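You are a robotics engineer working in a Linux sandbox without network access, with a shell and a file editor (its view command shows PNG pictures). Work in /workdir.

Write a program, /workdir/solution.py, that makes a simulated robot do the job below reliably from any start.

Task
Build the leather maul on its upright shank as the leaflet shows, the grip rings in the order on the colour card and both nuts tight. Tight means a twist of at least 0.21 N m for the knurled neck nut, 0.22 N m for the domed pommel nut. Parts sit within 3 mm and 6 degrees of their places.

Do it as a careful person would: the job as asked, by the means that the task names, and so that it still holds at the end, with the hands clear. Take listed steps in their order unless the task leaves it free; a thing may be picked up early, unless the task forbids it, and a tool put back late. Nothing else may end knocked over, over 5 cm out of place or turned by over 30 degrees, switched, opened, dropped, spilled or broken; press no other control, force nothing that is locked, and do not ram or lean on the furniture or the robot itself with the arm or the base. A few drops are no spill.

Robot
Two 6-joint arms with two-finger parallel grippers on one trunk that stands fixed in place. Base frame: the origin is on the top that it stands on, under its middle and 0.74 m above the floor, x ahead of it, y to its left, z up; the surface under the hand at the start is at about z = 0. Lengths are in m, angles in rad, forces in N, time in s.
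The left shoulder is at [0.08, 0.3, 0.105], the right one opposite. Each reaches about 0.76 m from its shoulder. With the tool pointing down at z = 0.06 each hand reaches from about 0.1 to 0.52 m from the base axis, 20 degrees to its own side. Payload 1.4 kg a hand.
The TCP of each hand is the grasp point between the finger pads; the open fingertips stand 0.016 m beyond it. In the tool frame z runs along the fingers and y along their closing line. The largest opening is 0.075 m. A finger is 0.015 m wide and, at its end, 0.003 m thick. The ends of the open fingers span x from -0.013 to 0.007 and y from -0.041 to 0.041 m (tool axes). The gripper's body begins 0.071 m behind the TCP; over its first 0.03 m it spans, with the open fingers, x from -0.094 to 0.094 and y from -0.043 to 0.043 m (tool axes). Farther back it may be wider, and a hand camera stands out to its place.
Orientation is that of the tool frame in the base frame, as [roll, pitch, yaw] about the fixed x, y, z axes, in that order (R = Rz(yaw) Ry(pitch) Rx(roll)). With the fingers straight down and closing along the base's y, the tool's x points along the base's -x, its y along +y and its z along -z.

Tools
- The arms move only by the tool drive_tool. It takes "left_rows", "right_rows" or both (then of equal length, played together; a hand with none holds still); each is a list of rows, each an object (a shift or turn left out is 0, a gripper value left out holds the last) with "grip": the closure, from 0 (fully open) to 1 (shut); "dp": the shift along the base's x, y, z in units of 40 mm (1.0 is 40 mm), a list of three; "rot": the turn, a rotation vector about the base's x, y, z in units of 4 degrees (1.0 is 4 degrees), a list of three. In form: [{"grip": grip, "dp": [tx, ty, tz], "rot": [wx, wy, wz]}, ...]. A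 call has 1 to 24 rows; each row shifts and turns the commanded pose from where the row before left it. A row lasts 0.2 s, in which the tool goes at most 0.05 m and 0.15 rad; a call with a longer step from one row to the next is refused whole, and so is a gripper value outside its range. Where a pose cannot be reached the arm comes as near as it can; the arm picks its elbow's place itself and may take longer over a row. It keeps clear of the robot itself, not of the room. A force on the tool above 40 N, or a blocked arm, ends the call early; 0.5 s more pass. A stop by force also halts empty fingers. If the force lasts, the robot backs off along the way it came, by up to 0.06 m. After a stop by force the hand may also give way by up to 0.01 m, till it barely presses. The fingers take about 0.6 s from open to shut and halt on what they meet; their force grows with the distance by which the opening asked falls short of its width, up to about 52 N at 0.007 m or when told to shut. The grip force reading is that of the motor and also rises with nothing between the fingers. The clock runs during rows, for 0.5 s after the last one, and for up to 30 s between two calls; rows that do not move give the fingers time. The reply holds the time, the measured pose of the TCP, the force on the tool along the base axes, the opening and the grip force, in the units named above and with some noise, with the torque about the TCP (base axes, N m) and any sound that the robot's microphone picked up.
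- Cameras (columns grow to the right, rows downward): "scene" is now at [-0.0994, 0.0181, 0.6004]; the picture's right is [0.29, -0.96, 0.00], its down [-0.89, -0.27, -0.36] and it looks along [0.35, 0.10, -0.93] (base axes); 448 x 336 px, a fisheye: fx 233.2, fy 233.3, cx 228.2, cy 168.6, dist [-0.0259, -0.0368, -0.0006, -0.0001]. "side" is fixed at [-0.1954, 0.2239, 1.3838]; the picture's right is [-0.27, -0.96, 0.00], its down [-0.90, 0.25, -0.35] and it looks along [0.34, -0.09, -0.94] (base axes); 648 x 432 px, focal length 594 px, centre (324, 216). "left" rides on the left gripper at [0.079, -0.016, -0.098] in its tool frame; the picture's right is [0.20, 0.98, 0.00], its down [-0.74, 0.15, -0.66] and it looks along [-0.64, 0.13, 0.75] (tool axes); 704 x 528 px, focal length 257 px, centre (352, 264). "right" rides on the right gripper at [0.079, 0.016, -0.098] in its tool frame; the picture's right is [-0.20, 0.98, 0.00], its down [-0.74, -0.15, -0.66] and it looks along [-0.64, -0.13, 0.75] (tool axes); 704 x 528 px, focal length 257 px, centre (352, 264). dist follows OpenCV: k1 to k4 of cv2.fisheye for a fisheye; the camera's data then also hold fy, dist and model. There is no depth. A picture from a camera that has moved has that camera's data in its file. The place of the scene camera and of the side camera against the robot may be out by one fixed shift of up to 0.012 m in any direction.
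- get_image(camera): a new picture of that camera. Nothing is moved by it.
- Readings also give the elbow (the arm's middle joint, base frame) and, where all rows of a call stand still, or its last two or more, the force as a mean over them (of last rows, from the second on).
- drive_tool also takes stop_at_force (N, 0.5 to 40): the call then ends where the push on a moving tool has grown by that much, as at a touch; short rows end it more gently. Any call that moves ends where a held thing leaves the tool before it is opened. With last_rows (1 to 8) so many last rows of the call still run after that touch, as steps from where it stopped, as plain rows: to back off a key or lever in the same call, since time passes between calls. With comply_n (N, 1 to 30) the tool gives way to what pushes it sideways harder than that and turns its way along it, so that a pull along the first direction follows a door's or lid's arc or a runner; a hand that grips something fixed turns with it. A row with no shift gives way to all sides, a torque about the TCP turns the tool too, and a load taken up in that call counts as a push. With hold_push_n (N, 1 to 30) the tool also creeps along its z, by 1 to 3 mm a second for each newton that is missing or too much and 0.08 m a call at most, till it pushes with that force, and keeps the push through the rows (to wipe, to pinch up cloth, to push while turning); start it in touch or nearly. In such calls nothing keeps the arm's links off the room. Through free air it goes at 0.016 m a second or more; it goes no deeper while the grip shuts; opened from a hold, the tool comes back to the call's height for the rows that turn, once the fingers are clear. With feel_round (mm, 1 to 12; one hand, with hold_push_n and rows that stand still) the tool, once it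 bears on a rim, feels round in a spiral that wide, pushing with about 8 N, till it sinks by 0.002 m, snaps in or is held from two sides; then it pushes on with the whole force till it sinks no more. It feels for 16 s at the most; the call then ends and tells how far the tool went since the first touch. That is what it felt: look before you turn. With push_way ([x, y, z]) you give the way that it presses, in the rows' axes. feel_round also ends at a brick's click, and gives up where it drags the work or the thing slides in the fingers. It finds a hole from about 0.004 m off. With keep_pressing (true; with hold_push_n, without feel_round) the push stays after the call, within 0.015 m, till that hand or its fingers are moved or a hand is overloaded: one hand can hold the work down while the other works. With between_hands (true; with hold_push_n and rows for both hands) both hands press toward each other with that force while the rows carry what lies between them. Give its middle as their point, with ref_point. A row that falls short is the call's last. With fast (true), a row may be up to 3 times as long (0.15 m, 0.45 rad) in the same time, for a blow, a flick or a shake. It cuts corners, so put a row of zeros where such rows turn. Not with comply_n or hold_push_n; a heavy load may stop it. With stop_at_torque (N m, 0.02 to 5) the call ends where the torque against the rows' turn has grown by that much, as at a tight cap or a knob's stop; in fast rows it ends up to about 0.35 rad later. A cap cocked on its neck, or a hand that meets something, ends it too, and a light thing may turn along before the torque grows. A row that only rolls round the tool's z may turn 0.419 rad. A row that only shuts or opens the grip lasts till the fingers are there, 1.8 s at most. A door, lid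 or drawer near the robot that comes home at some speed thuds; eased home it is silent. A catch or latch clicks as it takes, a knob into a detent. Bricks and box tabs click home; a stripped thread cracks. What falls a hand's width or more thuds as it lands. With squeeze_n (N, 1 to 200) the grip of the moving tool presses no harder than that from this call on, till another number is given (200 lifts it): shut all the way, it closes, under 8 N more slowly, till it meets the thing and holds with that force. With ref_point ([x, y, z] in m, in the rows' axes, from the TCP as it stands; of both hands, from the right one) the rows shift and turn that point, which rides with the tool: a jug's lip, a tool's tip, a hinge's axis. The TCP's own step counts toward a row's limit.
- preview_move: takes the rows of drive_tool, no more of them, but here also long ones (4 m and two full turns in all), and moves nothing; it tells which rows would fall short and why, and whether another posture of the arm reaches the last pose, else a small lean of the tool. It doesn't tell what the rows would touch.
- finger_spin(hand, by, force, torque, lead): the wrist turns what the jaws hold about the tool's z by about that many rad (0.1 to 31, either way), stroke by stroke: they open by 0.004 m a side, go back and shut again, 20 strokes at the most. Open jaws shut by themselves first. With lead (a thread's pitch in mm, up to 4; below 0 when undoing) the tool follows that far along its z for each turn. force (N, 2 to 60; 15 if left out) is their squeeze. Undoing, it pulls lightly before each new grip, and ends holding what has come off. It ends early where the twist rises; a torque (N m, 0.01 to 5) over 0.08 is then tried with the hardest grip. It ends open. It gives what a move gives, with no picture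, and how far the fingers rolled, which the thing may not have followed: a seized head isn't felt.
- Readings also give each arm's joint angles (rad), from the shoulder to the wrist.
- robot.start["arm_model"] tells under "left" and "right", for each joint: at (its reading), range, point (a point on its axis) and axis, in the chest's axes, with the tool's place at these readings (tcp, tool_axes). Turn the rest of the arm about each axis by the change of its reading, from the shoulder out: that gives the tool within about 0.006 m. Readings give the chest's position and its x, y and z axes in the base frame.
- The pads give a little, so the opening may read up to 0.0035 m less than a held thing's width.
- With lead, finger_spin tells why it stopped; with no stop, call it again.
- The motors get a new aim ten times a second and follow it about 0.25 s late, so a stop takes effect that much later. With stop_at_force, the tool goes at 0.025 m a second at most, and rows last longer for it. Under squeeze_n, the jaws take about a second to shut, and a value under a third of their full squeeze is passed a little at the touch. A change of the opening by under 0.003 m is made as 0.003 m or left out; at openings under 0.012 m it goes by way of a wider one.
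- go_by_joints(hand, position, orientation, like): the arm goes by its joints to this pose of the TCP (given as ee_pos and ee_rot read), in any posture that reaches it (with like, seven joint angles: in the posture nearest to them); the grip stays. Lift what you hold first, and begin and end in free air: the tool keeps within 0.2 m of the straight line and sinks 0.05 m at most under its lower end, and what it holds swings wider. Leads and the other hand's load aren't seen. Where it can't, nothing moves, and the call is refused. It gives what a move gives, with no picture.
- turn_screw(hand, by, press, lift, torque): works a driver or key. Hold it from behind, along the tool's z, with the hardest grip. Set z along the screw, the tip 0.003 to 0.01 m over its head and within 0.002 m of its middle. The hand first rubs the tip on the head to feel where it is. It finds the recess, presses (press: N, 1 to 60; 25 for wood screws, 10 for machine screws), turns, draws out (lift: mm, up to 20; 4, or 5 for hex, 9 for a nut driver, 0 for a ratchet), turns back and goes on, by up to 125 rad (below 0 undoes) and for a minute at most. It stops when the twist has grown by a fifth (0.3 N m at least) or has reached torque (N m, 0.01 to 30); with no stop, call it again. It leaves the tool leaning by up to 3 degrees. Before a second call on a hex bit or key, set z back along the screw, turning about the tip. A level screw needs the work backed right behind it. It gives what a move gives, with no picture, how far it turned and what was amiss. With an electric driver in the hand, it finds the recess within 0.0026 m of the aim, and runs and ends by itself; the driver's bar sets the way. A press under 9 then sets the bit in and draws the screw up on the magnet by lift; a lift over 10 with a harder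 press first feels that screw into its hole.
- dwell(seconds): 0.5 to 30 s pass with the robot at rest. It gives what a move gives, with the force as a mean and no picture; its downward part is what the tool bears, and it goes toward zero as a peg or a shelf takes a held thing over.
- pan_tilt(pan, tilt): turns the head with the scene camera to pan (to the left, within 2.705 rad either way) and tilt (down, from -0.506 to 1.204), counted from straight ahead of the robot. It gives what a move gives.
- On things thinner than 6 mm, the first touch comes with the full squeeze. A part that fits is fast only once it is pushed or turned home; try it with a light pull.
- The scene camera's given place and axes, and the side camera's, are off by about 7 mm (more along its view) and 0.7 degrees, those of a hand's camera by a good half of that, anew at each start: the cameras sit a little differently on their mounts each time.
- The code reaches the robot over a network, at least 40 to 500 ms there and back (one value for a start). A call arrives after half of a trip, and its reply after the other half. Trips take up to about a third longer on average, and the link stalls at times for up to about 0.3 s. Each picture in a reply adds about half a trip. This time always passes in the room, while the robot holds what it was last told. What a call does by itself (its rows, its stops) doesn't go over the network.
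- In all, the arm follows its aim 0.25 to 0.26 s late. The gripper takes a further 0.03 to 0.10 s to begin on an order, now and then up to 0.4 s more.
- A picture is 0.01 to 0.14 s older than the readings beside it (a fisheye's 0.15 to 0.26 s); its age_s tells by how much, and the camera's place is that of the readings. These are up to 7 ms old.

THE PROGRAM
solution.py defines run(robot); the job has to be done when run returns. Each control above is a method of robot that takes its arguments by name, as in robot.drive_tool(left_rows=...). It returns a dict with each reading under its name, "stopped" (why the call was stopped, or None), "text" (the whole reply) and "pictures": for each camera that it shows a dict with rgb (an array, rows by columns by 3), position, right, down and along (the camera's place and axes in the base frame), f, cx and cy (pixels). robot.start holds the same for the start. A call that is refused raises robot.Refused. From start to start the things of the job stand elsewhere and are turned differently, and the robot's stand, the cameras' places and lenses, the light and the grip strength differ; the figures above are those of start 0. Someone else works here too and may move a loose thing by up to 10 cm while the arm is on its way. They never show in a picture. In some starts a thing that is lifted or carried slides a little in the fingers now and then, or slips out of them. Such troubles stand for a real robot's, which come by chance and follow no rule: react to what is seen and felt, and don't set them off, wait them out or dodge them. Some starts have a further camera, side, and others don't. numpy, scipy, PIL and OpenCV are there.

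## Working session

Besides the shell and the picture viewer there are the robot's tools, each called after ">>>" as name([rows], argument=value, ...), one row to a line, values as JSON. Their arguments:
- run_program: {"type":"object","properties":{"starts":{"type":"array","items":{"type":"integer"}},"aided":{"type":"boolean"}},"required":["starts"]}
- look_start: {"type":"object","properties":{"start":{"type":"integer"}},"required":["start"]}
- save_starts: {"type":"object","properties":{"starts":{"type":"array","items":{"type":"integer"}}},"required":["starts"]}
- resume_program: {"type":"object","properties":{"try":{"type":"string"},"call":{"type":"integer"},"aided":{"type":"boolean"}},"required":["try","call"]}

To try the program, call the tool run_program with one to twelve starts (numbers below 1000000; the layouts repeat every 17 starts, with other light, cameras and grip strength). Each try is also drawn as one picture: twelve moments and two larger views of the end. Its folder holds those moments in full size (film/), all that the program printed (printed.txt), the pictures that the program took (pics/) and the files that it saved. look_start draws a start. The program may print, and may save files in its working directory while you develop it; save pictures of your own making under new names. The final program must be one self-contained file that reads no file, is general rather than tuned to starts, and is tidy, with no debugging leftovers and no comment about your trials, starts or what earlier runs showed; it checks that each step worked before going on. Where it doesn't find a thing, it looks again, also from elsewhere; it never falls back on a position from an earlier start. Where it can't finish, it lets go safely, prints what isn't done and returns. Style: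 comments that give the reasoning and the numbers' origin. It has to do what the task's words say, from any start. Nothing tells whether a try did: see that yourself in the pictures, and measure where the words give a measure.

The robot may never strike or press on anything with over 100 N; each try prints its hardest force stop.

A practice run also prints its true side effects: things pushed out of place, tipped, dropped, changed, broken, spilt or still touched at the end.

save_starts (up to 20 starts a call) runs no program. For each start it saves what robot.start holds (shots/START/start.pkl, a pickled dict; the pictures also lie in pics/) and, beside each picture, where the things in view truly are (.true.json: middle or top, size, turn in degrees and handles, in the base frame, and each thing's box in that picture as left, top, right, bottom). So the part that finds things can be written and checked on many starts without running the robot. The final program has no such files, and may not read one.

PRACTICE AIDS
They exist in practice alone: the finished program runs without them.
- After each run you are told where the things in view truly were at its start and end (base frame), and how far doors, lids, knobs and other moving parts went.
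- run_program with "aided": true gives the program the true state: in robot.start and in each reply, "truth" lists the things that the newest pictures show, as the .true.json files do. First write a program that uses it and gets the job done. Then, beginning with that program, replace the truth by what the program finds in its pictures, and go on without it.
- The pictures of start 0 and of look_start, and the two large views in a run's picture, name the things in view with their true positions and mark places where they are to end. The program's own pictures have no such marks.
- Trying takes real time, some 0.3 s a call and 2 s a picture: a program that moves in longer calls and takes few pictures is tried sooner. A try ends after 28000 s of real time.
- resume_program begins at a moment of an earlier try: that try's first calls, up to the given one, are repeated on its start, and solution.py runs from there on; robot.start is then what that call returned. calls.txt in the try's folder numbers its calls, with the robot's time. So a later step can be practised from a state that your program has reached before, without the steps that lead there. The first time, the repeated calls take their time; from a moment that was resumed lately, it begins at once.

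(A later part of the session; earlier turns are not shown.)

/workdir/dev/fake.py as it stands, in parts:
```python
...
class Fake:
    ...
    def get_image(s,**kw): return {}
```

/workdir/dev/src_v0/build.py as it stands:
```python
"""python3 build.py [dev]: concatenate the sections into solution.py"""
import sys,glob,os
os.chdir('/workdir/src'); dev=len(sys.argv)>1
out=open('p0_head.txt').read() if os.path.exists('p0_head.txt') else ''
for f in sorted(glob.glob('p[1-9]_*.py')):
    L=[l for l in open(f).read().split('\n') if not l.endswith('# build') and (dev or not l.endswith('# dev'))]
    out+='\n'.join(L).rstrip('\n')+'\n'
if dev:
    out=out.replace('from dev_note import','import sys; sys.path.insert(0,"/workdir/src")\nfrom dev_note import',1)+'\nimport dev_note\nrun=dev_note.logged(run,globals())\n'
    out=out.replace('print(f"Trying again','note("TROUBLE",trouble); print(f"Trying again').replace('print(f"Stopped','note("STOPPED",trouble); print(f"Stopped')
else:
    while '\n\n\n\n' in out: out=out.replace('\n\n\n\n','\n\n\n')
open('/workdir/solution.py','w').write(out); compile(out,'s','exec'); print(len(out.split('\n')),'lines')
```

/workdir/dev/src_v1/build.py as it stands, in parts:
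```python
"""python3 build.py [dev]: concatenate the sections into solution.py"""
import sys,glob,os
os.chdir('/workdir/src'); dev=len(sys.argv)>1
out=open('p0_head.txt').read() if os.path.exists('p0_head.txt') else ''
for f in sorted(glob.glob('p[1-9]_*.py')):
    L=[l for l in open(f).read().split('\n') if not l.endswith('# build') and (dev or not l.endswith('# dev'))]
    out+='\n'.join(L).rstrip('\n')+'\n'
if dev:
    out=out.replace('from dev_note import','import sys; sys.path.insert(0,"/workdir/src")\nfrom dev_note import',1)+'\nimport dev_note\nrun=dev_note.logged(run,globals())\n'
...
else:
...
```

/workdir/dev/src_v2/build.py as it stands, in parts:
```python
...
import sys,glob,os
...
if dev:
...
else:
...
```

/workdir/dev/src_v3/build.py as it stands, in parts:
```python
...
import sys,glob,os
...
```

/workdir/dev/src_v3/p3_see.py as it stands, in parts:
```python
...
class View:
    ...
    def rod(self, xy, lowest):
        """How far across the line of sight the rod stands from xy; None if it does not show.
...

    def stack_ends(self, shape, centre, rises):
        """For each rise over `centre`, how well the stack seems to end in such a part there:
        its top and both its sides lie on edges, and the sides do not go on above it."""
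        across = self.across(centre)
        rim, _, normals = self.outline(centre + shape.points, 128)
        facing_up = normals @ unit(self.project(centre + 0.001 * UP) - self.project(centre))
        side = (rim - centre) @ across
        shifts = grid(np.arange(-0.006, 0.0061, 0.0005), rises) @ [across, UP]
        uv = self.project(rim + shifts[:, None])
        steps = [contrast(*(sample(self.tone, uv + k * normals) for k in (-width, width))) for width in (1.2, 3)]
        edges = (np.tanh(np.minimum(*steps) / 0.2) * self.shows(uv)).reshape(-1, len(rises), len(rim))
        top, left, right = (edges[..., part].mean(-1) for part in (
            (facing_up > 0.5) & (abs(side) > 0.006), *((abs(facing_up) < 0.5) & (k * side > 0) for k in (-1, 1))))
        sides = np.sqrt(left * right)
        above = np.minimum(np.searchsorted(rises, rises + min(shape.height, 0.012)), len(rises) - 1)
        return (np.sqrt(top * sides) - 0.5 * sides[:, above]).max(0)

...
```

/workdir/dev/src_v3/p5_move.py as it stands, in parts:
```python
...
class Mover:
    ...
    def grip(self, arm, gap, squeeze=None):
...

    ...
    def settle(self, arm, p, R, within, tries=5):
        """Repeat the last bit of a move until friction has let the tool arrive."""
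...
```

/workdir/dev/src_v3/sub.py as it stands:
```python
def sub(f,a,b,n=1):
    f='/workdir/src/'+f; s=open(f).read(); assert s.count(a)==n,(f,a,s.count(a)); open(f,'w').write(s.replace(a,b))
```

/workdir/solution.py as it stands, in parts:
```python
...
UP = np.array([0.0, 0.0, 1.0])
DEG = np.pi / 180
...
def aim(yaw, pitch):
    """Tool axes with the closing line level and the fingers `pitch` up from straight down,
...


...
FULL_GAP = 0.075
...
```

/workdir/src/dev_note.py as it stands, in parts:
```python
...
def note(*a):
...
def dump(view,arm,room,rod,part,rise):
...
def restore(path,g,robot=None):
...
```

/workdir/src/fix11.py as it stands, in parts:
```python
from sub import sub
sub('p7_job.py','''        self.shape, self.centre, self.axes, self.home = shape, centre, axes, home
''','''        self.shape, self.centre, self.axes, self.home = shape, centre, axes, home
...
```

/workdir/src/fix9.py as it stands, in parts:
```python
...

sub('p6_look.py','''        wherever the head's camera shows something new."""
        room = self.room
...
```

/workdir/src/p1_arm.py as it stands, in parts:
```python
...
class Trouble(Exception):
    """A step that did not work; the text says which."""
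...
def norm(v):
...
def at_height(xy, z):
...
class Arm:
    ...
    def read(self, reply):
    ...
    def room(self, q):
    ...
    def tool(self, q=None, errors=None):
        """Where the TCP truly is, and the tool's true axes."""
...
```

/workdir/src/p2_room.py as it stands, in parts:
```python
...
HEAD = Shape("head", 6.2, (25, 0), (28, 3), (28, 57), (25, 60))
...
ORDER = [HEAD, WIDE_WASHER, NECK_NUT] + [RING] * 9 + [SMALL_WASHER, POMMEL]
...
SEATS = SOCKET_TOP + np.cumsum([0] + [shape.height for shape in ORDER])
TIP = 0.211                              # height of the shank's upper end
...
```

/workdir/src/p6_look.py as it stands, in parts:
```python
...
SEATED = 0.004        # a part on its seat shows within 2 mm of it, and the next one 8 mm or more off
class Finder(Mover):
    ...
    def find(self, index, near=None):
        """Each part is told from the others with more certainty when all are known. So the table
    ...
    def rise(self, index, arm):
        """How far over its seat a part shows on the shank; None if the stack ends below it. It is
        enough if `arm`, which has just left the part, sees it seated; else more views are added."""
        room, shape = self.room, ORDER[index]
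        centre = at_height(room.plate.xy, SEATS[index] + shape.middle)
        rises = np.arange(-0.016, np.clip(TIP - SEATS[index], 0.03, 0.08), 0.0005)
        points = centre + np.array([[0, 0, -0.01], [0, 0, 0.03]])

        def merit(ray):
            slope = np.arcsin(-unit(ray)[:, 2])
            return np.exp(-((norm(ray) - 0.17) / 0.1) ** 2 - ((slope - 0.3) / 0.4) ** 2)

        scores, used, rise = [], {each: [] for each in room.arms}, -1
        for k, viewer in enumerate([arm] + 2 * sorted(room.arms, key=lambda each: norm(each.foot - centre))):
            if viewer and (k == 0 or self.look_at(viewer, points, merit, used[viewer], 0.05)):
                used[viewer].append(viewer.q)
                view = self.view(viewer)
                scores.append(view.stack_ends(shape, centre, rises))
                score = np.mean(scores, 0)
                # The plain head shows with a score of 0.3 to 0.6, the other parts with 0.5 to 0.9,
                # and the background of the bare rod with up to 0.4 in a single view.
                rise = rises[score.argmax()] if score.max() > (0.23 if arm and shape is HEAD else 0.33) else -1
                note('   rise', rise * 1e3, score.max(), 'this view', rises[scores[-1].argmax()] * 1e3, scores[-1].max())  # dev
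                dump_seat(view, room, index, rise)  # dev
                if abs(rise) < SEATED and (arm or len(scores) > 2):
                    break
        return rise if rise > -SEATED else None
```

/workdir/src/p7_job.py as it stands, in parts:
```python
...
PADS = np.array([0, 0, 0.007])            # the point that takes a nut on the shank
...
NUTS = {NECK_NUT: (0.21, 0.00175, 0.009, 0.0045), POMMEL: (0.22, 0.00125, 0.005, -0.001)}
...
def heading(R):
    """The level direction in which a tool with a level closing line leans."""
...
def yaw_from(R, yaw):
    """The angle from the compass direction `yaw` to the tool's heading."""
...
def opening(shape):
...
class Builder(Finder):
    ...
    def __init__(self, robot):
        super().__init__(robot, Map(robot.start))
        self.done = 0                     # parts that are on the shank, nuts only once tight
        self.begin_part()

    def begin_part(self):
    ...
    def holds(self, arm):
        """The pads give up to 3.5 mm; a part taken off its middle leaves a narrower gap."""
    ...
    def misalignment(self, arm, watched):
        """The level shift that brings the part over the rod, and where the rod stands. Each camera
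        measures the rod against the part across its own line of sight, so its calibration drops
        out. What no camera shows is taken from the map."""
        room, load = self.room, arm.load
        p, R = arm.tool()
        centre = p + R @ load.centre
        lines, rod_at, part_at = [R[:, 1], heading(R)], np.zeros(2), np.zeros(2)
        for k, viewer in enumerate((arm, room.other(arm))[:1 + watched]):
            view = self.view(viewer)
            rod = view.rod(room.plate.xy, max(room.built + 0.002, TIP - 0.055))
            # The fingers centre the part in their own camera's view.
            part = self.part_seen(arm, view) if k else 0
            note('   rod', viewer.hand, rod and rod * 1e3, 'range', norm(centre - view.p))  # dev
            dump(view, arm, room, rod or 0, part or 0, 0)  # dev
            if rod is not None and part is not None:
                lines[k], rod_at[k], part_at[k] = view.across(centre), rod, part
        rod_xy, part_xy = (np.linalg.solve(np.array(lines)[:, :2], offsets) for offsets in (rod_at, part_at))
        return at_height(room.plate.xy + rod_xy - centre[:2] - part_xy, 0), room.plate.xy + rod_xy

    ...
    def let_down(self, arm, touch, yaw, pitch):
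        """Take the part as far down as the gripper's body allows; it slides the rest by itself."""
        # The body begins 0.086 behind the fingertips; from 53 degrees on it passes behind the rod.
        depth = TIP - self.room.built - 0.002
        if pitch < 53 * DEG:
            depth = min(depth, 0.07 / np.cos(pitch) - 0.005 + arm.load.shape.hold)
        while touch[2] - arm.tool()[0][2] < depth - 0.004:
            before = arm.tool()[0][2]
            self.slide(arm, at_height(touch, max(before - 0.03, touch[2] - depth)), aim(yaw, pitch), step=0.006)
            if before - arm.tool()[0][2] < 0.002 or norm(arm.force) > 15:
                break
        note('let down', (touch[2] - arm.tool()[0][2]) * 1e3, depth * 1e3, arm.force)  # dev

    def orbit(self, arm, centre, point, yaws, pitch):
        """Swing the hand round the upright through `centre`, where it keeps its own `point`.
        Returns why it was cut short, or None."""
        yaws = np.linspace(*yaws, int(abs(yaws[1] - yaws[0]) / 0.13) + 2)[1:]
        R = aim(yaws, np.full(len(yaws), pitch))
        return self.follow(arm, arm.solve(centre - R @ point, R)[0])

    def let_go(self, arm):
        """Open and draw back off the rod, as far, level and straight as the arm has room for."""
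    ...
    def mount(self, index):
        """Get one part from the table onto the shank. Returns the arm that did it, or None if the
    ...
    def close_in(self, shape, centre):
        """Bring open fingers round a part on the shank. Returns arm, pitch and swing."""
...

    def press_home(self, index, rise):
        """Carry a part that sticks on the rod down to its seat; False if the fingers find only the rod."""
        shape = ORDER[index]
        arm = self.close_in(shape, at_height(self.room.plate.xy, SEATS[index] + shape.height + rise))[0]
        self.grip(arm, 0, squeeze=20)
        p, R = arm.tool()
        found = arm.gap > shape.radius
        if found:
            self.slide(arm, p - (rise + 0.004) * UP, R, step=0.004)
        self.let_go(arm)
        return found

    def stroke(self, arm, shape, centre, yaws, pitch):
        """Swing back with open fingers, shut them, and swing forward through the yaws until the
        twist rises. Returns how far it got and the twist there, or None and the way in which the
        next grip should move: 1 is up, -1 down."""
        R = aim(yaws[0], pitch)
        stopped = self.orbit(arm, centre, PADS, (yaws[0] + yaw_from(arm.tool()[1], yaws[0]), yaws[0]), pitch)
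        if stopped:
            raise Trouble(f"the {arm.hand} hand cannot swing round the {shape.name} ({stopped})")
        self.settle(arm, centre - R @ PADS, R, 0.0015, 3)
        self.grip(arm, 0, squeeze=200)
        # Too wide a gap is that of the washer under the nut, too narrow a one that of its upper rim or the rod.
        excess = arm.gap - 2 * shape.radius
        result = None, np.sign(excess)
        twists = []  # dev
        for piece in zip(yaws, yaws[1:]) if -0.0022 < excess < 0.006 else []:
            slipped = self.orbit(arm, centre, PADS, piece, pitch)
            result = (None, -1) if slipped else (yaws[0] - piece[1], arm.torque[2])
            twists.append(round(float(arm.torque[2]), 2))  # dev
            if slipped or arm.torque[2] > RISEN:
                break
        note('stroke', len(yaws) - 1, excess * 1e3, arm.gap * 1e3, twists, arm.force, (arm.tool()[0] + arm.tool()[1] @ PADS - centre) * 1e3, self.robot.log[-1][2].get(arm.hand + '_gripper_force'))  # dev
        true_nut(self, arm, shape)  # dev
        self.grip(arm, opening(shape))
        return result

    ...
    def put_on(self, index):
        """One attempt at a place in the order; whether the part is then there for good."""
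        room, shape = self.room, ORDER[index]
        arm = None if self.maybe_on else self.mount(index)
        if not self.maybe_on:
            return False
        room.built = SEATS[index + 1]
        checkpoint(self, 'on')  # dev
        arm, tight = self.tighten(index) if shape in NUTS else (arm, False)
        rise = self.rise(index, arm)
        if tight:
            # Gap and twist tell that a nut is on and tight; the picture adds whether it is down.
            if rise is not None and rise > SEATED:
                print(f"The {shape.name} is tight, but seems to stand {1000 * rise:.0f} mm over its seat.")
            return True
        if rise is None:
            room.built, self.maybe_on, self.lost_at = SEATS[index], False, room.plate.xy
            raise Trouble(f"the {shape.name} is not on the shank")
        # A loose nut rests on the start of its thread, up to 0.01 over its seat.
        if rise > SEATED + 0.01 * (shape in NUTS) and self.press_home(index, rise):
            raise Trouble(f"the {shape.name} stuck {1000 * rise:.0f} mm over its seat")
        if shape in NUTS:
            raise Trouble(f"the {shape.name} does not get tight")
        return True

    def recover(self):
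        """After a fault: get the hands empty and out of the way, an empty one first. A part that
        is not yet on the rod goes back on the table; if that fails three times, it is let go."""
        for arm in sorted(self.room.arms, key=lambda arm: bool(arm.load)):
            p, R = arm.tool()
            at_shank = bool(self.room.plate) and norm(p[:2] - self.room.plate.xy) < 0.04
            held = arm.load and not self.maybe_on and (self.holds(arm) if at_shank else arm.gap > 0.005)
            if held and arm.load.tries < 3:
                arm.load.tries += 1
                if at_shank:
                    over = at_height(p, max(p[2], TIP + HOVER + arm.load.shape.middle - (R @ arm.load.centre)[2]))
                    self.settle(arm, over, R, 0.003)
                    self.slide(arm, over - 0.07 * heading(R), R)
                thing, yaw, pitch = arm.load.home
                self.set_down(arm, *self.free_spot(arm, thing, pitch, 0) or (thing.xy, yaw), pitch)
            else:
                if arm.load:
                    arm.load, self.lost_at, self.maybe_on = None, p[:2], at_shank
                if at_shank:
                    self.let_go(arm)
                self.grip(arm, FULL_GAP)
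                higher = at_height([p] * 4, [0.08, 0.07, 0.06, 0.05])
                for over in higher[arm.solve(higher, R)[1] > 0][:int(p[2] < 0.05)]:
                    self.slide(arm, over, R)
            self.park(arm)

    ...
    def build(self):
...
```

>>> resume_program(try="034_start121", call=82, aided=true)

```text
start 121: the program ran to its end; ended at 181 s after 23 calls; force stops 0; side effects: maul head is still touched; maul head does not stay where it was left; picture: runs/035_start121/film.png
truly, at the start (base frame, m): maul head middle [0.239, 0.142, 0.03], turned 40.0 degrees; wide brass washer middle [0.166, 0.026, 0.004], turned -8.0 degrees; leather grip ring middle [0.232, -0.024, 0.005], turned 77.0 degrees; leather grip ring middle [0.133, 0.24, 0.005], turned 98.0 degrees; leather grip ring middle [0.191, -0.181, 0.005], turned 82.0 degrees; leather grip ring middle [0.331, 0.36, 0.005], turned 130.0 degrees; leather grip ring middle [0.249, 0.231, 0.005], turned 44.0 degrees; leather grip ring middle [0.306, -0.204, 0.005], turned -89.0 degrees; leather grip ring middle [0.34, -0.13, 0.005], turned -31.0 degrees; leather grip ring middle [0.401, -0.038, 0.005], turned 154.0 degrees; leather grip ring middle [0.472, 0.051, 0.005], turned 124.0 degrees; small brass washer middle [0.395, -0.321, 0.004], turned 101.0 degrees; knurled neck nut middle [0.137, -0.085, 0.007], turned -55.0 degrees; domed pommel nut middle [0.417, -0.109, 0.011], turned -25.0 degrees; colour card middle [0.539, 0.269, 0.068], turned -107.0 degrees; leaflet middle [0.586, -0.221, 0.133], turned -90.0 degrees
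truly, at the end (base frame, m): maul head middle [0.333, 0.012, 0.115], turned 50.0 degrees; wide brass washer middle [0.166, 0.026, 0.004], turned -8.0 degrees; leather grip ring middle [0.232, -0.024, 0.005], turned 77.0 degrees; leather grip ring middle [0.133, 0.24, 0.005], turned 98.0 degrees; leather grip ring middle [0.191, -0.181, 0.005], turned 82.0 degrees; leather grip ring middle [0.331, 0.36, 0.005], turned 130.0 degrees; leather grip ring middle [0.249, 0.231, 0.005], turned 44.0 degrees; leather grip ring middle [0.306, -0.204, 0.005], turned -89.0 degrees; leather grip ring middle [0.34, -0.13, 0.005], turned -31.0 degrees; leather grip ring middle [0.401, -0.038, 0.005], turned 154.0 degrees; leather grip ring middle [0.472, 0.051, 0.005], turned 124.0 degrees; small brass washer middle [0.395, -0.321, 0.004], turned 101.0 degrees; knurled neck nut middle [0.137, -0.085, 0.007], turned -55.0 degrees; domed pommel nut middle [0.417, -0.109, 0.011], turned -25.0 degrees; maul shank middle [0.334, 0.013, 0.111], turned -90.0 degrees; leaflet middle [0.586, -0.221, 0.133], turned -90.0 degrees
0 [ 0.1 -0.3 -2. ] 2.0 [ 1.3  0.  -2.1] [([0.331, 0.011, 0.166], 1), ([0.33, 0.01, 0.11], 0)]
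1 [ 0.2 -0.4 -4.6] 2.6 [ 0.5  0.9 -1.3] [([0.331, 0.011, 0.163], 1), ([0.33, 0.01, 0.11], 0)]
2 [-0.5  0.3 -6.8] 2.2 [ 0.5 -0.2 -1. ] [([0.331, 0.011, 0.161], 1), ([0.33, 0.01, 0.11], 0)]
3 [ 0.   0.1 -8.1] 1.3 [ 0.2  0.1 -1. ] [([0.331, 0.011, 0.16], 1), ([0.33, 0.01, 0.11], 0)]
4 [  0.1  -0.3 -11.9] 3.8 [-1.3  0.6 -1.7] [([0.331, 0.01, 0.156], 1), ([0.33, 0.01, 0.11], 0)]
5 [  0.   -0.7 -16.7] 4.8 [ 0.   0.1 -1.4] [([0.33, 0.01, 0.151], 1), ([0.33, 0.01, 0.11], 0)]
6 [  0.6   0.3 -18.9] 2.2 [ 0.2 -0.1 -0.7] [([0.331, 0.011, 0.149], 1), ([0.33, 0.01, 0.11], 0)]
7 [ -0.8   0.4 -22.3] 3.5 [ 0.5  0.5 -1.3] [([0.331, 0.011, 0.145], 1), ([0.33, 0.01, 0.11], 0)]
8 [  0.7  -0.3 -24.6] 2.3 [-0.4  0.2 -1.1] [([0.332, 0.01, 0.143], 0), ([0.33, 0.01, 0.11], 0)]
9 [ -0.    0.2 -26.4] 1.7 [-0.7 -0.6 -1.8] [([0.332, 0.01, 0.142], 0), ([0.33, 0.01, 0.11], 0)]
10 [ -1.   -0.2 -29.2] 2.9 [ 1.1  0.4 -1.4] [([0.33, 0.01, 0.138], 1), ([0.33, 0.01, 0.11], 0)]
11 [ -0.3   0.2 -30.9] 1.7 [ 0.   0.9 -1.4] [([0.33, 0.011, 0.137], 1), ([0.33, 0.01, 0.11], 0)]
12 [ -0.3   0.4 -33.8] 2.9 [-0.3  0.4 -1.3] [([0.33, 0.011, 0.134], 1), ([0.33, 0.01, 0.11], 0)]
13 [ -0.4  -0.7 -39. ] 5.2 [ 0.7 -0.1 -1.2] [([0.331, 0.01, 0.129], 1), ([0.33, 0.01, 0.11], 0)]
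14 [ -0.3  -0.2 -40.5] 1.5 [-0.1 -0.2 -1.2] [([0.331, 0.01, 0.127], 1), ([0.33, 0.01, 0.11], 0)]
15 [ -0.7  -0.7 -44.9] 4.4 [-0.2 -0.4 -0.6] [([0.331, 0.009, 0.123], 1), ([0.33, 0.01, 0.11], 0)]
16 [  0.1  -0.4 -47.3] 2.4 [-0.1  0.2 -1.8] [([0.331, 0.01, 0.12], 1), ([0.33, 0.01, 0.11], 0)]
17 [ -0.   -0.1 -51.8] 4.5 [ 0.2 -1.  -1.6] [([0.331, 0.011, 0.116], 1), ([0.33, 0.01, 0.11], 0)]
18 [  0.5   0.2 -53.6] 1.8 [-0.9 -0.8 -0.6] [([0.331, 0.011, 0.114], 1), ([0.331, 0.011, 0.11], 1)]
19 [  1.    1.  -53.1] -0.5 [-1.1 -0.8  0.4] [([0.333, 0.012, 0.114], 1), ([0.332, 0.012, 0.11], 2)]
20 [  1.5   1.8 -52.8] -0.3 [-0.3 -0.9  0.9] [([0.334, 0.012, 0.115], 1), ([0.334, 0.013, 0.111], 3)]
21 [  1.3   1.7 -53.1] 0.3 [-1.7 -2.1  1. ] [([0.333, 0.012, 0.115], 1), ([0.334, 0.013, 0.111], 3)]
end [181.0, 75] 1 11
```

```bash
cd /workdir/src; cat > resume.py <<'E'
b=restore('034_start121/ck_88.pkl')
for a in b.room.arms: a.read(robot.start)
def T():
    r=robot.log[-1][2]
    return [(t['centre'],t['tilt']) for t in r.get('truth') or [] if 'shank' in t['name'] or 'head' in t['name']]
robot.get_image(camera='right')
print(T())
centre=at_height(b.room.plate.xy,0.17)
arm,pitch,yaws=b.close_in(HEAD,centre)
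print(arm.hand,pitch/DEG,yaws/DEG,T())
for yaw in (yaws[0],yaws[1],yaws[0]):
    R=aim(yaw,pitch)
    print(b.orbit(arm,centre,np.zeros(3),(yaw+yaw_from(arm.tool()[1],yaw),yaw),pitch))
    b.settle(arm,centre,R,0.0015,3)
    print('before',T())
    b.grip(arm,0,squeeze=20)
    print('shut',arm.gap,((arm.tool()[0]-centre)*1e3).round(1),arm.force,T())
    b.grip(arm,FULL_GAP)
    print('open',T())
b.let_go(arm)
print(T())
E
python3 build.py dev
```

```text
2176 lines
```

>>> resume_program(try="034_start121", call=88, aided=true)

```text
start 121: the program ran to its end; ended at 212 s after 20 calls; force stops 0; side effects: none; picture: runs/036_start121/film.png
truly, at the start (base frame, m): maul head middle [0.239, 0.142, 0.03], turned 40.0 degrees; wide brass washer middle [0.166, 0.026, 0.004], turned -8.0 degrees; leather grip ring middle [0.232, -0.024, 0.005], turned 77.0 degrees; leather grip ring middle [0.133, 0.24, 0.005], turned 98.0 degrees; leather grip ring middle [0.191, -0.181, 0.005], turned 82.0 degrees; leather grip ring middle [0.331, 0.36, 0.005], turned 130.0 degrees; leather grip ring middle [0.249, 0.231, 0.005], turned 44.0 degrees; leather grip ring middle [0.306, -0.204, 0.005], turned -89.0 degrees; leather grip ring middle [0.34, -0.13, 0.005], turned -31.0 degrees; leather grip ring middle [0.401, -0.038, 0.005], turned 154.0 degrees; leather grip ring middle [0.472, 0.051, 0.005], turned 124.0 degrees; small brass washer middle [0.395, -0.321, 0.004], turned 101.0 degrees; knurled neck nut middle [0.137, -0.085, 0.007], turned -55.0 degrees; domed pommel nut middle [0.417, -0.109, 0.011], turned -25.0 degrees; colour card middle [0.539, 0.269, 0.068], turned -107.0 degrees; leaflet middle [0.586, -0.221, 0.133], turned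 -90.0 degrees
truly, at the end (base frame, m): maul head middle [0.33, 0.01, 0.05], turned 46.0 degrees; wide brass washer middle [0.166, 0.026, 0.004], turned -8.0 degrees; leather grip ring middle [0.232, -0.024, 0.005], turned 77.0 degrees; leather grip ring middle [0.133, 0.24, 0.005], turned 98.0 degrees; leather grip ring middle [0.191, -0.181, 0.005], turned 82.0 degrees; leather grip ring middle [0.331, 0.36, 0.005], turned 130.0 degrees; leather grip ring middle [0.249, 0.231, 0.005], turned 44.0 degrees; leather grip ring middle [0.306, -0.204, 0.005], turned -89.0 degrees; leather grip ring middle [0.34, -0.13, 0.005], turned -31.0 degrees; leather grip ring middle [0.401, -0.038, 0.005], turned 154.0 degrees; leather grip ring middle [0.472, 0.051, 0.005], turned 124.0 degrees; small brass washer middle [0.395, -0.321, 0.004], turned 101.0 degrees; knurled neck nut middle [0.137, -0.085, 0.007], turned -55.0 degrees; domed pommel nut middle [0.417, -0.109, 0.011], turned -25.0 degrees; maul shank middle [0.33, 0.01, 0.11], turned -90.0 degrees; leaflet middle [0.586, -0.221, 0.133], turned -90.0 degrees
[([0.333, 0.013, 0.052], 6), ([0.337, 0.017, 0.112], 6)]
left 55.0 [   7.37 -102.63] [([0.333, 0.013, 0.052], 6), ([0.337, 0.017, 0.112], 6)]
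None
before [([0.333, 0.013, 0.052], 6), ([0.337, 0.017, 0.112], 6)]
shut 0.0077 [ 0.3  0.3 -0. ] [0.1 1.9 0.4] [([0.33, 0.01, 0.05], 0), ([0.33, 0.009, 0.11], 0)]
open [([0.33, 0.01, 0.05], 0), ([0.33, 0.01, 0.11], 0)]
None
before [([0.33, 0.01, 0.05], 0), ([0.33, 0.01, 0.11], 0)]
shut 0.0074 [-0.4  0.8  0.1] [0.7 0.7 0.3] [([0.33, 0.01, 0.05], 0), ([0.33, 0.01, 0.11], 0)]
open [([0.33, 0.01, 0.05], 0), ([0.33, 0.01, 0.11], 0)]
None
before [([0.33, 0.01, 0.05], 0), ([0.33, 0.01, 0.11], 0)]
shut 0.0074 [-0.   0.8  0.4] [0.2 0.6 0.2] [([0.33, 0.01, 0.05], 0), ([0.33, 0.009, 0.11], 0)]
open [([0.33, 0.01, 0.05], 0), ([0.33, 0.01, 0.11], 0)]
[([0.33, 0.01, 0.05], 0), ([0.33, 0.01, 0.11], 0)]
end [211.7, 108] 1 14
```

```bash
cd /workdir; grep -H "let down" runs/0[23]*/notes.txt | sed 's/\[ /[/g' | awk '{ if ($5 < $6-4) print }' | cut -c1-140 | head -20; echo; grep -h "let down" runs/0[23]*/notes.txt | wc -l; grep -h "   rod \(left\|right\)" runs/02[4-9]*/notes.txt runs/03*/notes.txt | awk '{print ($5=="None")?"None":"ok"}' | sort | uniq -c;  grep -h "   rod \(left\|right\)" runs/02[4-9]*/notes.txt runs/03*/notes.txt | awk '$5!="None"{a=$5<0?-$5:$5; print int(a)}' | sort -n | uniq -c; grep -h "rod clarity" runs/02[4-9]*/notes.txt runs/03*/notes.txt | awk '{print int($5*25)/25}' | sort -n | uniq -c | head -8
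```

```text
runs/031_start67/notes.txt:[175s #86] let down 183.54 189.0 [-6.8 -3.6  8.5]
runs/034_start121/notes.txt:[162s #86] let down 121.265 189.0 [-8.4 -10.   15.7]

300
    542 ok
    267 0
    176 1
     68 2
     18 3
     10 4
      2 5
      1 6
      2 0.04
     35 0.08
     40 0.12
     71 0.16
     67 0.2
     62 0.24
     50 0.28
     48 0.32
```

```bash
cd /workdir/src; rm -f stop_after; python3 - <<'E'
from sub import sub
sub('p7_job.py','''        while touch[2] - arm.tool()[0][2] < depth - 0.004:
            before = arm.tool()[0][2]
            self.slide(arm, at_height(touch, max(before - 0.03, touch[2] - depth)), aim(yaw, pitch), step=0.006)
            if before - arm.tool()[0][2] < 0.002 or norm(arm.force) > 15:
                break
        note('let down', (touch[2] - arm.tool()[0][2]) * 1e3, depth * 1e3, arm.force)  # dev
''','''        self.lower(arm, touch - depth * UP, aim(yaw, pitch))
        note('let down', (touch[2] - arm.tool()[0][2]) * 1e3, depth * 1e3, arm.force)  # dev

    def lower(self, arm, goal, R):
        """Take a part down the rod until the TCP is at `goal`. It can catch on the rod's steps, and
        pressing on would tip the shank; so the hand eases off and tries again 2 mm to one side."""
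        sides = [0.002 * side for side in (heading(R), -R[:, 1], R[:, 1], -heading(R))] * 2 + [0]
        while sides and arm.tool()[0][2] > goal[2] + 0.004:
            z = max(arm.tool()[0][2] - 0.012, goal[2])
            self.slide(arm, at_height(goal + sides[-1], z), R, step=0.006)
            # Friction alone leaves the hand up to 4 mm short.
            p, axes = arm.tool()
            if p[2] - z > 0.005:
                note('caught', (p - goal) * 1e3, (p[2] - z) * 1e3, arm.force)  # dev
                self.slide(arm, p + (p[2] - z + 0.002) * UP, axes)
                sides = sides[:-1] if z > goal[2] else []
''')
E
cat > resume.py <<'E'
b=restore('034_start121/ck_52.pkl')
for a in b.room.arms: a.read(robot.start)
arm=b.room.arms[1]
def T():
    r=robot.log[-1][2]
    return [(t['centre'],t['tilt']) for t in r.get('truth') or [] if 'shank' in t['name'] or 'head' in t['name']]
p0,R0=arm.tool()
robot.get_image(camera='right')
old=b.slide
def slide(*a,**k):
    old(*a,**k); print(((a[1]-p0)*1e3).round(1),((arm.tool()[0]-p0)*1e3).round(1),arm.force,T())
b.slide=slide
b.lower(arm,p0+np.array([0.00055,0.00005,0.0144-0.189]),R0)
b.let_go(arm)
E
python3 build.py dev
```

```text
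2186 lines
```

>>> resume_program(try="034_start121", call=80, aided=true)

```text
start 121: the program ran to its end; ended at 174 s after 18 calls; force stops 0; side effects: none; picture: runs/037_start121/film.png
truly, at the start (base frame, m): maul head middle [0.239, 0.142, 0.03], turned 40.0 degrees; wide brass washer middle [0.166, 0.026, 0.004], turned -8.0 degrees; leather grip ring middle [0.232, -0.024, 0.005], turned 77.0 degrees; leather grip ring middle [0.133, 0.24, 0.005], turned 98.0 degrees; leather grip ring middle [0.191, -0.181, 0.005], turned 82.0 degrees; leather grip ring middle [0.331, 0.36, 0.005], turned 130.0 degrees; leather grip ring middle [0.249, 0.231, 0.005], turned 44.0 degrees; leather grip ring middle [0.306, -0.204, 0.005], turned -89.0 degrees; leather grip ring middle [0.34, -0.13, 0.005], turned -31.0 degrees; leather grip ring middle [0.401, -0.038, 0.005], turned 154.0 degrees; leather grip ring middle [0.472, 0.051, 0.005], turned 124.0 degrees; small brass washer middle [0.395, -0.321, 0.004], turned 101.0 degrees; knurled neck nut middle [0.137, -0.085, 0.007], turned -55.0 degrees; domed pommel nut middle [0.417, -0.109, 0.011], turned -25.0 degrees; colour card middle [0.539, 0.269, 0.068], turned -107.0 degrees; leaflet middle [0.586, -0.221, 0.133], turned -90.0 degrees
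truly, at the end (base frame, m): maul head middle [0.33, 0.011, 0.05], turned 50.0 degrees; wide brass washer middle [0.166, 0.026, 0.004], turned -8.0 degrees; leather grip ring middle [0.232, -0.024, 0.005], turned 77.0 degrees; leather grip ring middle [0.133, 0.24, 0.005], turned 98.0 degrees; leather grip ring middle [0.191, -0.181, 0.005], turned 82.0 degrees; leather grip ring middle [0.331, 0.36, 0.005], turned 130.0 degrees; leather grip ring middle [0.249, 0.231, 0.005], turned 44.0 degrees; leather grip ring middle [0.306, -0.204, 0.005], turned -89.0 degrees; leather grip ring middle [0.34, -0.13, 0.005], turned -31.0 degrees; leather grip ring middle [0.401, -0.038, 0.005], turned 154.0 degrees; leather grip ring middle [0.472, 0.051, 0.005], turned 124.0 degrees; small brass washer middle [0.395, -0.321, 0.004], turned 101.0 degrees; knurled neck nut middle [0.137, -0.085, 0.007], turned -55.0 degrees; domed pommel nut middle [0.417, -0.109, 0.011], turned -25.0 degrees; maul shank middle [0.33, 0.01, 0.11], turned -90.0 degrees; leaflet middle [0.586, -0.221, 0.133], turned -90.0 degrees
[  0.5   0.1 -12. ] [ -0.   -0.1 -12.5] [ 0.4  0.6 -0.8] [([0.33, 0.01, 0.215], 1), ([0.33, 0.01, 0.11], 0)]
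[  0.5   0.1 -24.5] [  0.8   0.3 -22.9] [ 0.5  0.8 -1.2] [([0.331, 0.011, 0.204], 1), ([0.33, 0.01, 0.11], 0)]
[  0.5   0.1 -34.9] [  0.1  -0.3 -35.9] [ 1.1  0.2 -1.1] [([0.33, 0.01, 0.192], 1), ([0.33, 0.01, 0.11], 0)]
[  0.5   0.1 -47.9] [  0.4  -0.3 -47.6] [ 1.3  0.4 -1.7] [([0.33, 0.011, 0.18], 1), ([0.33, 0.01, 0.11], 0)]
[  0.5   0.1 -59.6] [  0.4   0.2 -59.1] [ 0.3  0.3 -1.5] [([0.331, 0.011, 0.169], 1), ([0.33, 0.01, 0.11], 0)]
[  0.5   0.1 -71.1] [  0.9   0.  -69. ] [-0.2 -0.1 -1. ] [([0.331, 0.011, 0.159], 1), ([0.33, 0.01, 0.11], 0)]
[  0.5   0.1 -81. ] [  0.1   0.4 -80.7] [ 0.2 -0.7 -1.8] [([0.331, 0.011, 0.147], 1), ([0.33, 0.01, 0.11], 0)]
[  0.5   0.1 -92.7] [  0.9  -0.2 -91.8] [-0.6 -1.1 -1.5] [([0.332, 0.01, 0.136], 1), ([0.33, 0.01, 0.11], 0)]
[   0.5    0.1 -103.8] [   0.3   -0.4 -104.4] [ 0.  -0.3 -1.6] [([0.331, 0.01, 0.123], 1), ([0.33, 0.01, 0.11], 0)]
[   0.5    0.1 -116.4] [   0.1    0.1 -114.9] [ 0.2 -0.7 -1.1] [([0.331, 0.011, 0.113], 1), ([0.33, 0.011, 0.11], 0)]
[   0.5    0.1 -126.9] [   0.3   -0.6 -128.4] [-0.5 -0.5 -0.4] [([0.331, 0.011, 0.099], 1), ([0.33, 0.01, 0.11], 0)]
[   0.5    0.1 -140.4] [  -0.2   -0.6 -140.4] [-0.9 -0.3 -1. ] [([0.331, 0.011, 0.087], 1), ([0.33, 0.01, 0.11], 0)]
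[   0.5    0.1 -152.4] [   0.3    0.1 -153.2] [-0.4 -0.7 -0.4] [([0.331, 0.011, 0.074], 1), ([0.331, 0.011, 0.11], 1)]
[   0.5    0.1 -165.2] [   0.5   -0.9 -165.7] [-1.   0.  -1.3] [([0.331, 0.011, 0.061], 1), ([0.331, 0.011, 0.11], 1)]
[   0.5    0.1 -174.6] [  -0.1   -0.3 -175.1] [-1.2 -0.1 -0.7] [([0.331, 0.011, 0.052], 1), ([0.331, 0.011, 0.11], 1)]
[ -42.   -50.1 -164.1] [ -38.7  -44.1 -156.9] [0.8 0.7 0.3] [([0.33, 0.011, 0.05], 0), ([0.33, 0.01, 0.11], 0)]
end [174.1, 70] 1 10
```

```bash
cd /workdir/src; cat > resume.py <<'E'
b=restore('034_start121/ck_52.pkl')
for a in b.room.arms: a.read(robot.start)
arm=b.room.arms[1]
def T():
    r=robot.log[-1][2]
    return [(t['centre'],t['tilt']) for t in r.get('truth') or [] if 'shank' in t['name'] or 'head' in t['name']]
p0,R0=arm.tool()
robot.get_image(camera='right')
for k in range(8):
    off=0.002*np.array([np.cos(k*np.pi/4),np.sin(k*np.pi/4),0])
    b.slide(arm,p0+off-0.06*UP,R0,step=0.01)
    b.settle(arm,p0+off-0.06*UP,R0,0.001,3)
    n=len(robot.log)
    b.lower(arm,p0+off-0.15*UP,R0)
    tilts=[t['tilt'] for l in robot.log[n:] for t in l[2]['truth'] if 'shank' in t['name']]
    print(k,((arm.tool()[0]-p0)*1e3).round(1),T(),tilts)
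E
python3 build.py dev
```

```text
2186 lines
```

>>> resume_program(try="034_start121", call=80, aided=true)

```text
start 121: the program ran to its end; ended at 305 s after 115 calls; force stops 0; side effects: maul head is still touched; picture: runs/038_start121/film.png
truly, at the start (base frame, m): maul head middle [0.239, 0.142, 0.03], turned 40.0 degrees; wide brass washer middle [0.166, 0.026, 0.004], turned -8.0 degrees; leather grip ring middle [0.232, -0.024, 0.005], turned 77.0 degrees; leather grip ring middle [0.133, 0.24, 0.005], turned 98.0 degrees; leather grip ring middle [0.191, -0.181, 0.005], turned 82.0 degrees; leather grip ring middle [0.331, 0.36, 0.005], turned 130.0 degrees; leather grip ring middle [0.249, 0.231, 0.005], turned 44.0 degrees; leather grip ring middle [0.306, -0.204, 0.005], turned -89.0 degrees; leather grip ring middle [0.34, -0.13, 0.005], turned -31.0 degrees; leather grip ring middle [0.401, -0.038, 0.005], turned 154.0 degrees; leather grip ring middle [0.472, 0.051, 0.005], turned 124.0 degrees; small brass washer middle [0.395, -0.321, 0.004], turned 101.0 degrees; knurled neck nut middle [0.137, -0.085, 0.007], turned -55.0 degrees; domed pommel nut middle [0.417, -0.109, 0.011], turned -25.0 degrees; colour card middle [0.539, 0.269, 0.068], turned -107.0 degrees; leaflet middle [0.586, -0.221, 0.133], turned -90.0 degrees
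truly, at the end (base frame, m): maul head middle [0.331, 0.01, 0.077], turned 50.0 degrees; wide brass washer middle [0.166, 0.026, 0.004], turned -8.0 degrees; leather grip ring middle [0.232, -0.024, 0.005], turned 77.0 degrees; leather grip ring middle [0.133, 0.24, 0.005], turned 98.0 degrees; leather grip ring middle [0.191, -0.181, 0.005], turned 82.0 degrees; leather grip ring middle [0.331, 0.36, 0.005], turned 130.0 degrees; leather grip ring middle [0.249, 0.231, 0.005], turned 44.0 degrees; leather grip ring middle [0.306, -0.204, 0.005], turned -89.0 degrees; leather grip ring middle [0.34, -0.13, 0.005], turned -31.0 degrees; leather grip ring middle [0.401, -0.038, 0.005], turned 154.0 degrees; leather grip ring middle [0.472, 0.051, 0.005], turned 124.0 degrees; small brass washer middle [0.395, -0.321, 0.004], turned 101.0 degrees; knurled neck nut middle [0.137, -0.085, 0.007], turned -55.0 degrees; domed pommel nut middle [0.417, -0.109, 0.011], turned -25.0 degrees; maul shank middle [0.331, 0.01, 0.11], turned -90.0 degrees; leaflet middle [0.586, -0.221, 0.133], turned -90.0 degrees
0 [   0.1   -1.6 -149.9] [([0.33, 0.01, 0.077], 2), ([0.33, 0.01, 0.11], 0)] [0, 0, 0, 4, 1, 1, 0, 0, 0, 0]
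1 [  2.4   3.1 -92.6] [([0.333, 0.013, 0.135], 2), ([0.331, 0.011, 0.11], 1)] [0, 0, 0, 3, 0, 4, 0, 4, 0, 4, 0, 3, 1, 3, 0, 4, 0, 2, 0, 2, 1]
2 [   1.8    2.9 -151.4] [([0.332, 0.014, 0.076], 3), ([0.333, 0.015, 0.111], 3)] [0, 0, 0, 3, 1, 4, 0, 1, 0, 2, 4, 0, 2, 2, 3, 3]
3 [  -1.4    2.1 -146.8] [([0.331, 0.012, 0.081], 3), ([0.331, 0.012, 0.11], 1)] [0, 0, 0, 0, 0, 0, 1, 1]
4 [  -2.2    0.4 -146.2] [([0.33, 0.01, 0.081], 2), ([0.33, 0.01, 0.11], 0)] [0, 0, 0, 0, 0, 0, 0, 0]
5 [  -1.7   -1.2 -147.6] [([0.33, 0.01, 0.08], 1), ([0.33, 0.01, 0.11], 0)] [0, 0, 0, 0, 0, 0, 0, 0]
6 [  -0.3   -2.1 -148.6] [([0.33, 0.009, 0.079], 1), ([0.33, 0.01, 0.11], 0)] [0, 0, 0, 0, 0, 0, 0, 0]
7 [   1.3   -1.4 -150.2] [([0.331, 0.01, 0.077], 1), ([0.331, 0.01, 0.11], 1)] [0, 0, 0, 1, 0, 0, 0, 1]
end [305.1, 167] 1 64
```

```bash
cd /workdir; cut -c1-150 runs/038_start121/notes.txt | head -40
```

```text
[160s #60] caught [ 1.96  2.74 51.8 ] 8.696 [-1.5 -2.3  2.8]
[179s #74] caught [ 1.96  2.28 52.33] 6.928 [-0.8 -0.6  1.8]
[182s #76] caught [ 2.    2.91 52.55] 12.808 [-0.6 -1.4  3.4]
[184s #78] caught [ 1.27  3.59 52.79] 11.556 [-0.9 -2.   0.3]
[187s #80] caught [ 3.33  3.2  53.78] 12.507 [-1.2  0.   1.1]
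[189s #82] caught [ 2.87  2.82 53.61] 11.602 [-0.8 -1.3  0.7]
[192s #84] caught [ 1.95  2.41 53.02] 6.922 [ 0.5 -0.6  0.6]
[194s #86] caught [ 2.62  3.84 53.41] 12.775 [ 0.3 -1.4  2.5]
[196s #88] caught [ 2.43  1.15 53.34] 10.455 [ 0.4  0.1 -0.1]
[199s #90] caught [ 2.15  3.1  53.44] 9.72 [-0.3 -1.2  0.8]
[210s #99] caught [ 2.14  2.4  52.33] 6.241 [-0.4 -0.8 -0.2]
[212s #101] caught [ 2.26  2.69 52.21] 12.772 [ 0.1 -1.7  3. ]
[215s #103] caught [-1.15  0.75 44.07] 5.024 [-0.1  0.  -1.4]
[218s #106] caught [ 3.69  2.46 37.17] 12.196 [-1.3 -3.5  4.1]
```

```bash
cd /workdir/src; python3 - <<'E'
from sub import sub
s=open('p7_job.py').read()
i=s.index('    def lower('); j=s.index('    def orbit(')
s=s[:i]+'''    def lower(self, arm, goal, R):
        """Take a part down the rod until the TCP is at `goal`. It can catch on the rod's steps, and
        pressing on would tip the shank. So the hand eases off and tries a little to one side: first
        backward, since a pressed hand gives way forward."""
        for along, across in np.array([(0, 0), (-2, 0), (-4, 0), (-2, 3), (-2, -3), (2, 0)]) / 1000:
            short = 0
            # Friction alone leaves the hand up to 4 mm short.
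            while short < 0.005:
                if arm.tool()[0][2] < goal[2] + 0.004:
                    return
                z = max(arm.tool()[0][2] - 0.012, goal[2])
                self.slide(arm, at_height(goal + along * heading(R) + across * R[:, 1], z), R, step=0.006)
                p, axes = arm.tool()
                short = p[2] - z
            note('caught', (p - goal) * 1e3, short * 1e3, arm.force)  # dev
            self.jostled = True
            self.slide(arm, p + (short + 0.002) * UP, axes)
            if z == goal[2]:
                return

'''+s[j:]
open('p7_job.py','w').write(s)
sub('p7_job.py','''        self.done = 0                     # parts that are on the shank, nuts only once tight
''','''        self.done = 0                     # parts that are on the shank, nuts only once tight
        self.jostled = False              # whether the shank may have been left leaning
''')
sub('p7_job.py','''    def press_home(self, index, rise):
        """Carry a part that sticks on the rod down to its seat; False if the fingers find only the rod."""
        shape = ORDER[index]
        arm = self.close_in(shape, at_height(self.room.plate.xy, SEATS[index] + shape.height + rise))[0]
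        self.grip(arm, 0, squeeze=20)
        p, R = arm.tool()
        found = arm.gap > shape.radius
        if found:
            self.slide(arm, p - (rise + 0.004) * UP, R, step=0.004)
        self.let_go(arm)
        return found
''','''    def swing_to(self, arm, centre, point, yaw, pitch):
        """Swing the open hand round the shank to this yaw."""
        R = aim(yaw, pitch)
        stopped = self.orbit(arm, centre, point, (yaw + yaw_from(arm.tool()[1], yaw), yaw), pitch)
        if stopped:
            raise Trouble(f"the {arm.hand} hand cannot swing round the shank ({stopped})")
        self.settle(arm, centre - R @ point, R, 0.0015, 3)

    def straighten(self):
        """The shank stands loosely in its socket, and a side push of a few newtons can leave it
        leaning by 6 degrees. Fingers that shut round its proper place, from two sides, stand it up."""
        self.jostled = False
        centre = at_height(self.room.plate.xy, TIP - 0.03)
        arm, pitch, swing = self.close_in(HEAD, centre)
        for yaw in swing[[0, 1, 0]]:
            self.swing_to(arm, centre, np.zeros(3), yaw, pitch)
            self.grip(arm, 0, squeeze=20)
            note('straighten', arm.gap * 1e3)  # dev
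            self.grip(arm, opening(HEAD))
        self.let_go(arm)

    def press_home(self, index, rise):
        """Carry a part that sticks on the rod down to its seat; False if the fingers find only the rod."""
        shape = ORDER[index]
        arm = self.close_in(shape, at_height(self.room.plate.xy, SEATS[index] + min(shape.height, HEAD.hold) + rise))[0]
        self.grip(arm, 0, squeeze=20)
        p, R = arm.tool()
        found = arm.gap > shape.radius
        note('press home', rise * 1e3, arm.gap * 1e3)  # dev
        if found:
            self.lower(arm, p - (rise + 0.003) * UP, R)
        self.let_go(arm)
        return found
''')
sub('p7_job.py','''        R = aim(yaws[0], pitch)
        stopped = self.orbit(arm, centre, PADS, (yaws[0] + yaw_from(arm.tool()[1], yaws[0]), yaws[0]), pitch)
        if stopped:
            raise Trouble(f"the {arm.hand} hand cannot swing round the {shape.name} ({stopped})")
        self.settle(arm, centre - R @ PADS, R, 0.0015, 3)
        self.grip(arm, 0, squeeze=200)
''','''        self.swing_to(arm, centre, PADS, yaws[0], pitch)
        self.grip(arm, 0, squeeze=200)
''')
sub('p7_job.py','''        room, shape = self.room, ORDER[index]
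        arm = None if self.maybe_on else self.mount(index)
''','''        room, shape = self.room, ORDER[index]
        if self.jostled:
            self.straighten()
        arm = None if self.maybe_on else self.mount(index)
''')
sub('p7_job.py','''        rise = self.rise(index, arm)
        if tight:
''','''        rise = self.rise(index, arm)
        # On a leaning shank a part may stick, and is looked for in the wrong place.
        if self.jostled or rise is None or rise > SEATED:
            self.straighten()
            rise = self.rise(index, None)
        if tight:
''')
sub('p7_job.py','''        if rise is None:
            room.built, self.maybe_on, self.lost_at = SEATS[index], False, room.plate.xy
            raise Trouble(f"the {shape.name} is not on the shank")
        # A loose nut rests on the start of its thread, up to 0.01 over its seat.
        if rise > SEATED + 0.01 * (shape in NUTS) and self.press_home(index, rise):
            raise Trouble(f"the {shape.name} stuck {1000 * rise:.0f} mm over its seat")
''','''        # A loose nut rests on the start of its thread, up to 0.01 over its seat.
        if rise is not None and rise > SEATED + 0.01 * (shape in NUTS) and self.press_home(index, rise):
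            raise Trouble(f"the {shape.name} stuck {1000 * rise:.0f} mm over its seat")
        # The plain head is hard to see, but easy to feel.
        if shape is HEAD and (rise is None or rise > SEATED):
            rise = 0 if self.press_home(index, 0) else None
        if rise is None:
            room.built, self.maybe_on, self.lost_at = SEATS[index], False, room.plate.xy
            raise Trouble(f"the {shape.name} is not on the shank")
''')
sub('p7_job.py','''            held = arm.load and not self.maybe_on and (self.holds(arm) if at_shank else arm.gap > 0.005)
''','''            self.jostled = self.jostled or at_shank
            held = arm.load and not self.maybe_on and (self.holds(arm) if at_shank else arm.gap > 0.005)
''')
sub('p7_job.py','''            dump(view, arm, room, rod or 0, part or 0, 0)  # dev
''','''            dump(view, arm, room, rod or 0, part or 0, 0)  # dev
            if not self.faults and (rod is None or abs(rod) > 0.008):
                raise Trouble("the shank does not show upright in its place")
''')
sub('p6_look.py','np.clip(TIP - SEATS[index], 0.03, 0.08)','np.clip(TIP - SEATS[index], 0.03, 0.09)')
E
sed -n 1,241p p1_arm.py | grep -n "def \|^class " | head -40; python3 - <<'E'
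s=open('/workdir/src/p3_see.py').read()
i=s.index('    def stack_ends('); j=s.find('\n    def ',i+10)
print(s[i:j])
E
```

```text
13:class Trouble(Exception):
19:def norm(v):
23:def unit(v):
27:def rot(vector):
31:def rotvec(R):
35:def turn(axis, angle):
46:def aim(yaw, pitch):
52:def at_height(xy, z):
57:def grid(*axes):
61:def picture_pose(picture):
83:class Arm:
98:    def __init__(self, start, hand):
109:    def _measure(self, model, chest):
127:    def _free_poses(self):
137:    def read(self, reply):
144:    def _chain(self, q):
152:    def fk(self, q):
156:    def ik(self, p, R):
173:    def room(self, q):
177:    def _bend(self, q, errors):
187:    def true_foot(self):
190:    def skeleton(self, q, errors=None):
196:    def tool(self, q=None, errors=None):
201:    def camera(self, q=None, errors=None):
206:    def solve(self, p, R):
213:    def frames(self, q, points):
222:    def finger(self, side):
226:    def hand_balls(self, gap):
234:    def balls(self, q=None, gap=None, errors=None):
    def stack_ends(self, shape, centre, rises):
        """For each rise over `centre`, how well the stack seems to end in such a part there:
        its top and both its sides lie on edges, and the sides do not go on above it."""
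        across = self.across(centre)
        rim, _, normals = self.outline(centre + shape.points, 128)
        facing_up = normals @ unit(self.project(centre + 0.001 * UP) - self.project(centre))
        side = (rim - centre) @ across
        shifts = grid(np.arange(-0.006, 0.0061, 0.0005), rises) @ [across, UP]
        uv = self.project(rim + shifts[:, None])
        steps = [contrast(*(sample(self.tone, uv + k * normals) for k in (-width, width))) for width in (1.2, 3)]
        edges = (np.tanh(np.minimum(*steps) / 0.2) * self.shows(uv)).reshape(-1, len(rises), len(rim))
        top, left, right = (edges[..., part].mean(-1) for part in (
            (facing_up > 0.5) & (abs(side) > 0.006), *((abs(facing_up) < 0.5) & (k * side > 0) for k in (-1, 1))))
        sides = np.sqrt(left * right)
        above = np.minimum(np.searchsorted(rises, rises + min(shape.height, 0.012)), len(rises) - 1)
        return (np.sqrt(top * sides) - 0.5 * sides[:, above]).max(0)
```

```bash
cd /workdir/src; sed -n 80,92p ../runs/033_start121/calls.txt | cut -c1-150; cat > resume.py <<'E'
b=restore('034_start121/ck_88.pkl')
for a in b.room.arms: a.read(robot.start)
b.jostled=False
b.done=1; b.begin_part()
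b.build()
E
echo 1 > stop_after; python3 build.py dev
```

```text
80 155.5 s drive_tool
81 157.3 s drive_tool
82 157.4 s get_image
83 161.0 s drive_tool
84 161.1 s get_image
85 163.8 s drive_tool
86 166.4 s drive_tool
87 166.5 s get_image
88 170.3 s drive_tool
89 170.4 s get_image
90 172.5 s drive_tool
91 172.6 s get_image
92 173.6 s drive_tool
2223 lines
```

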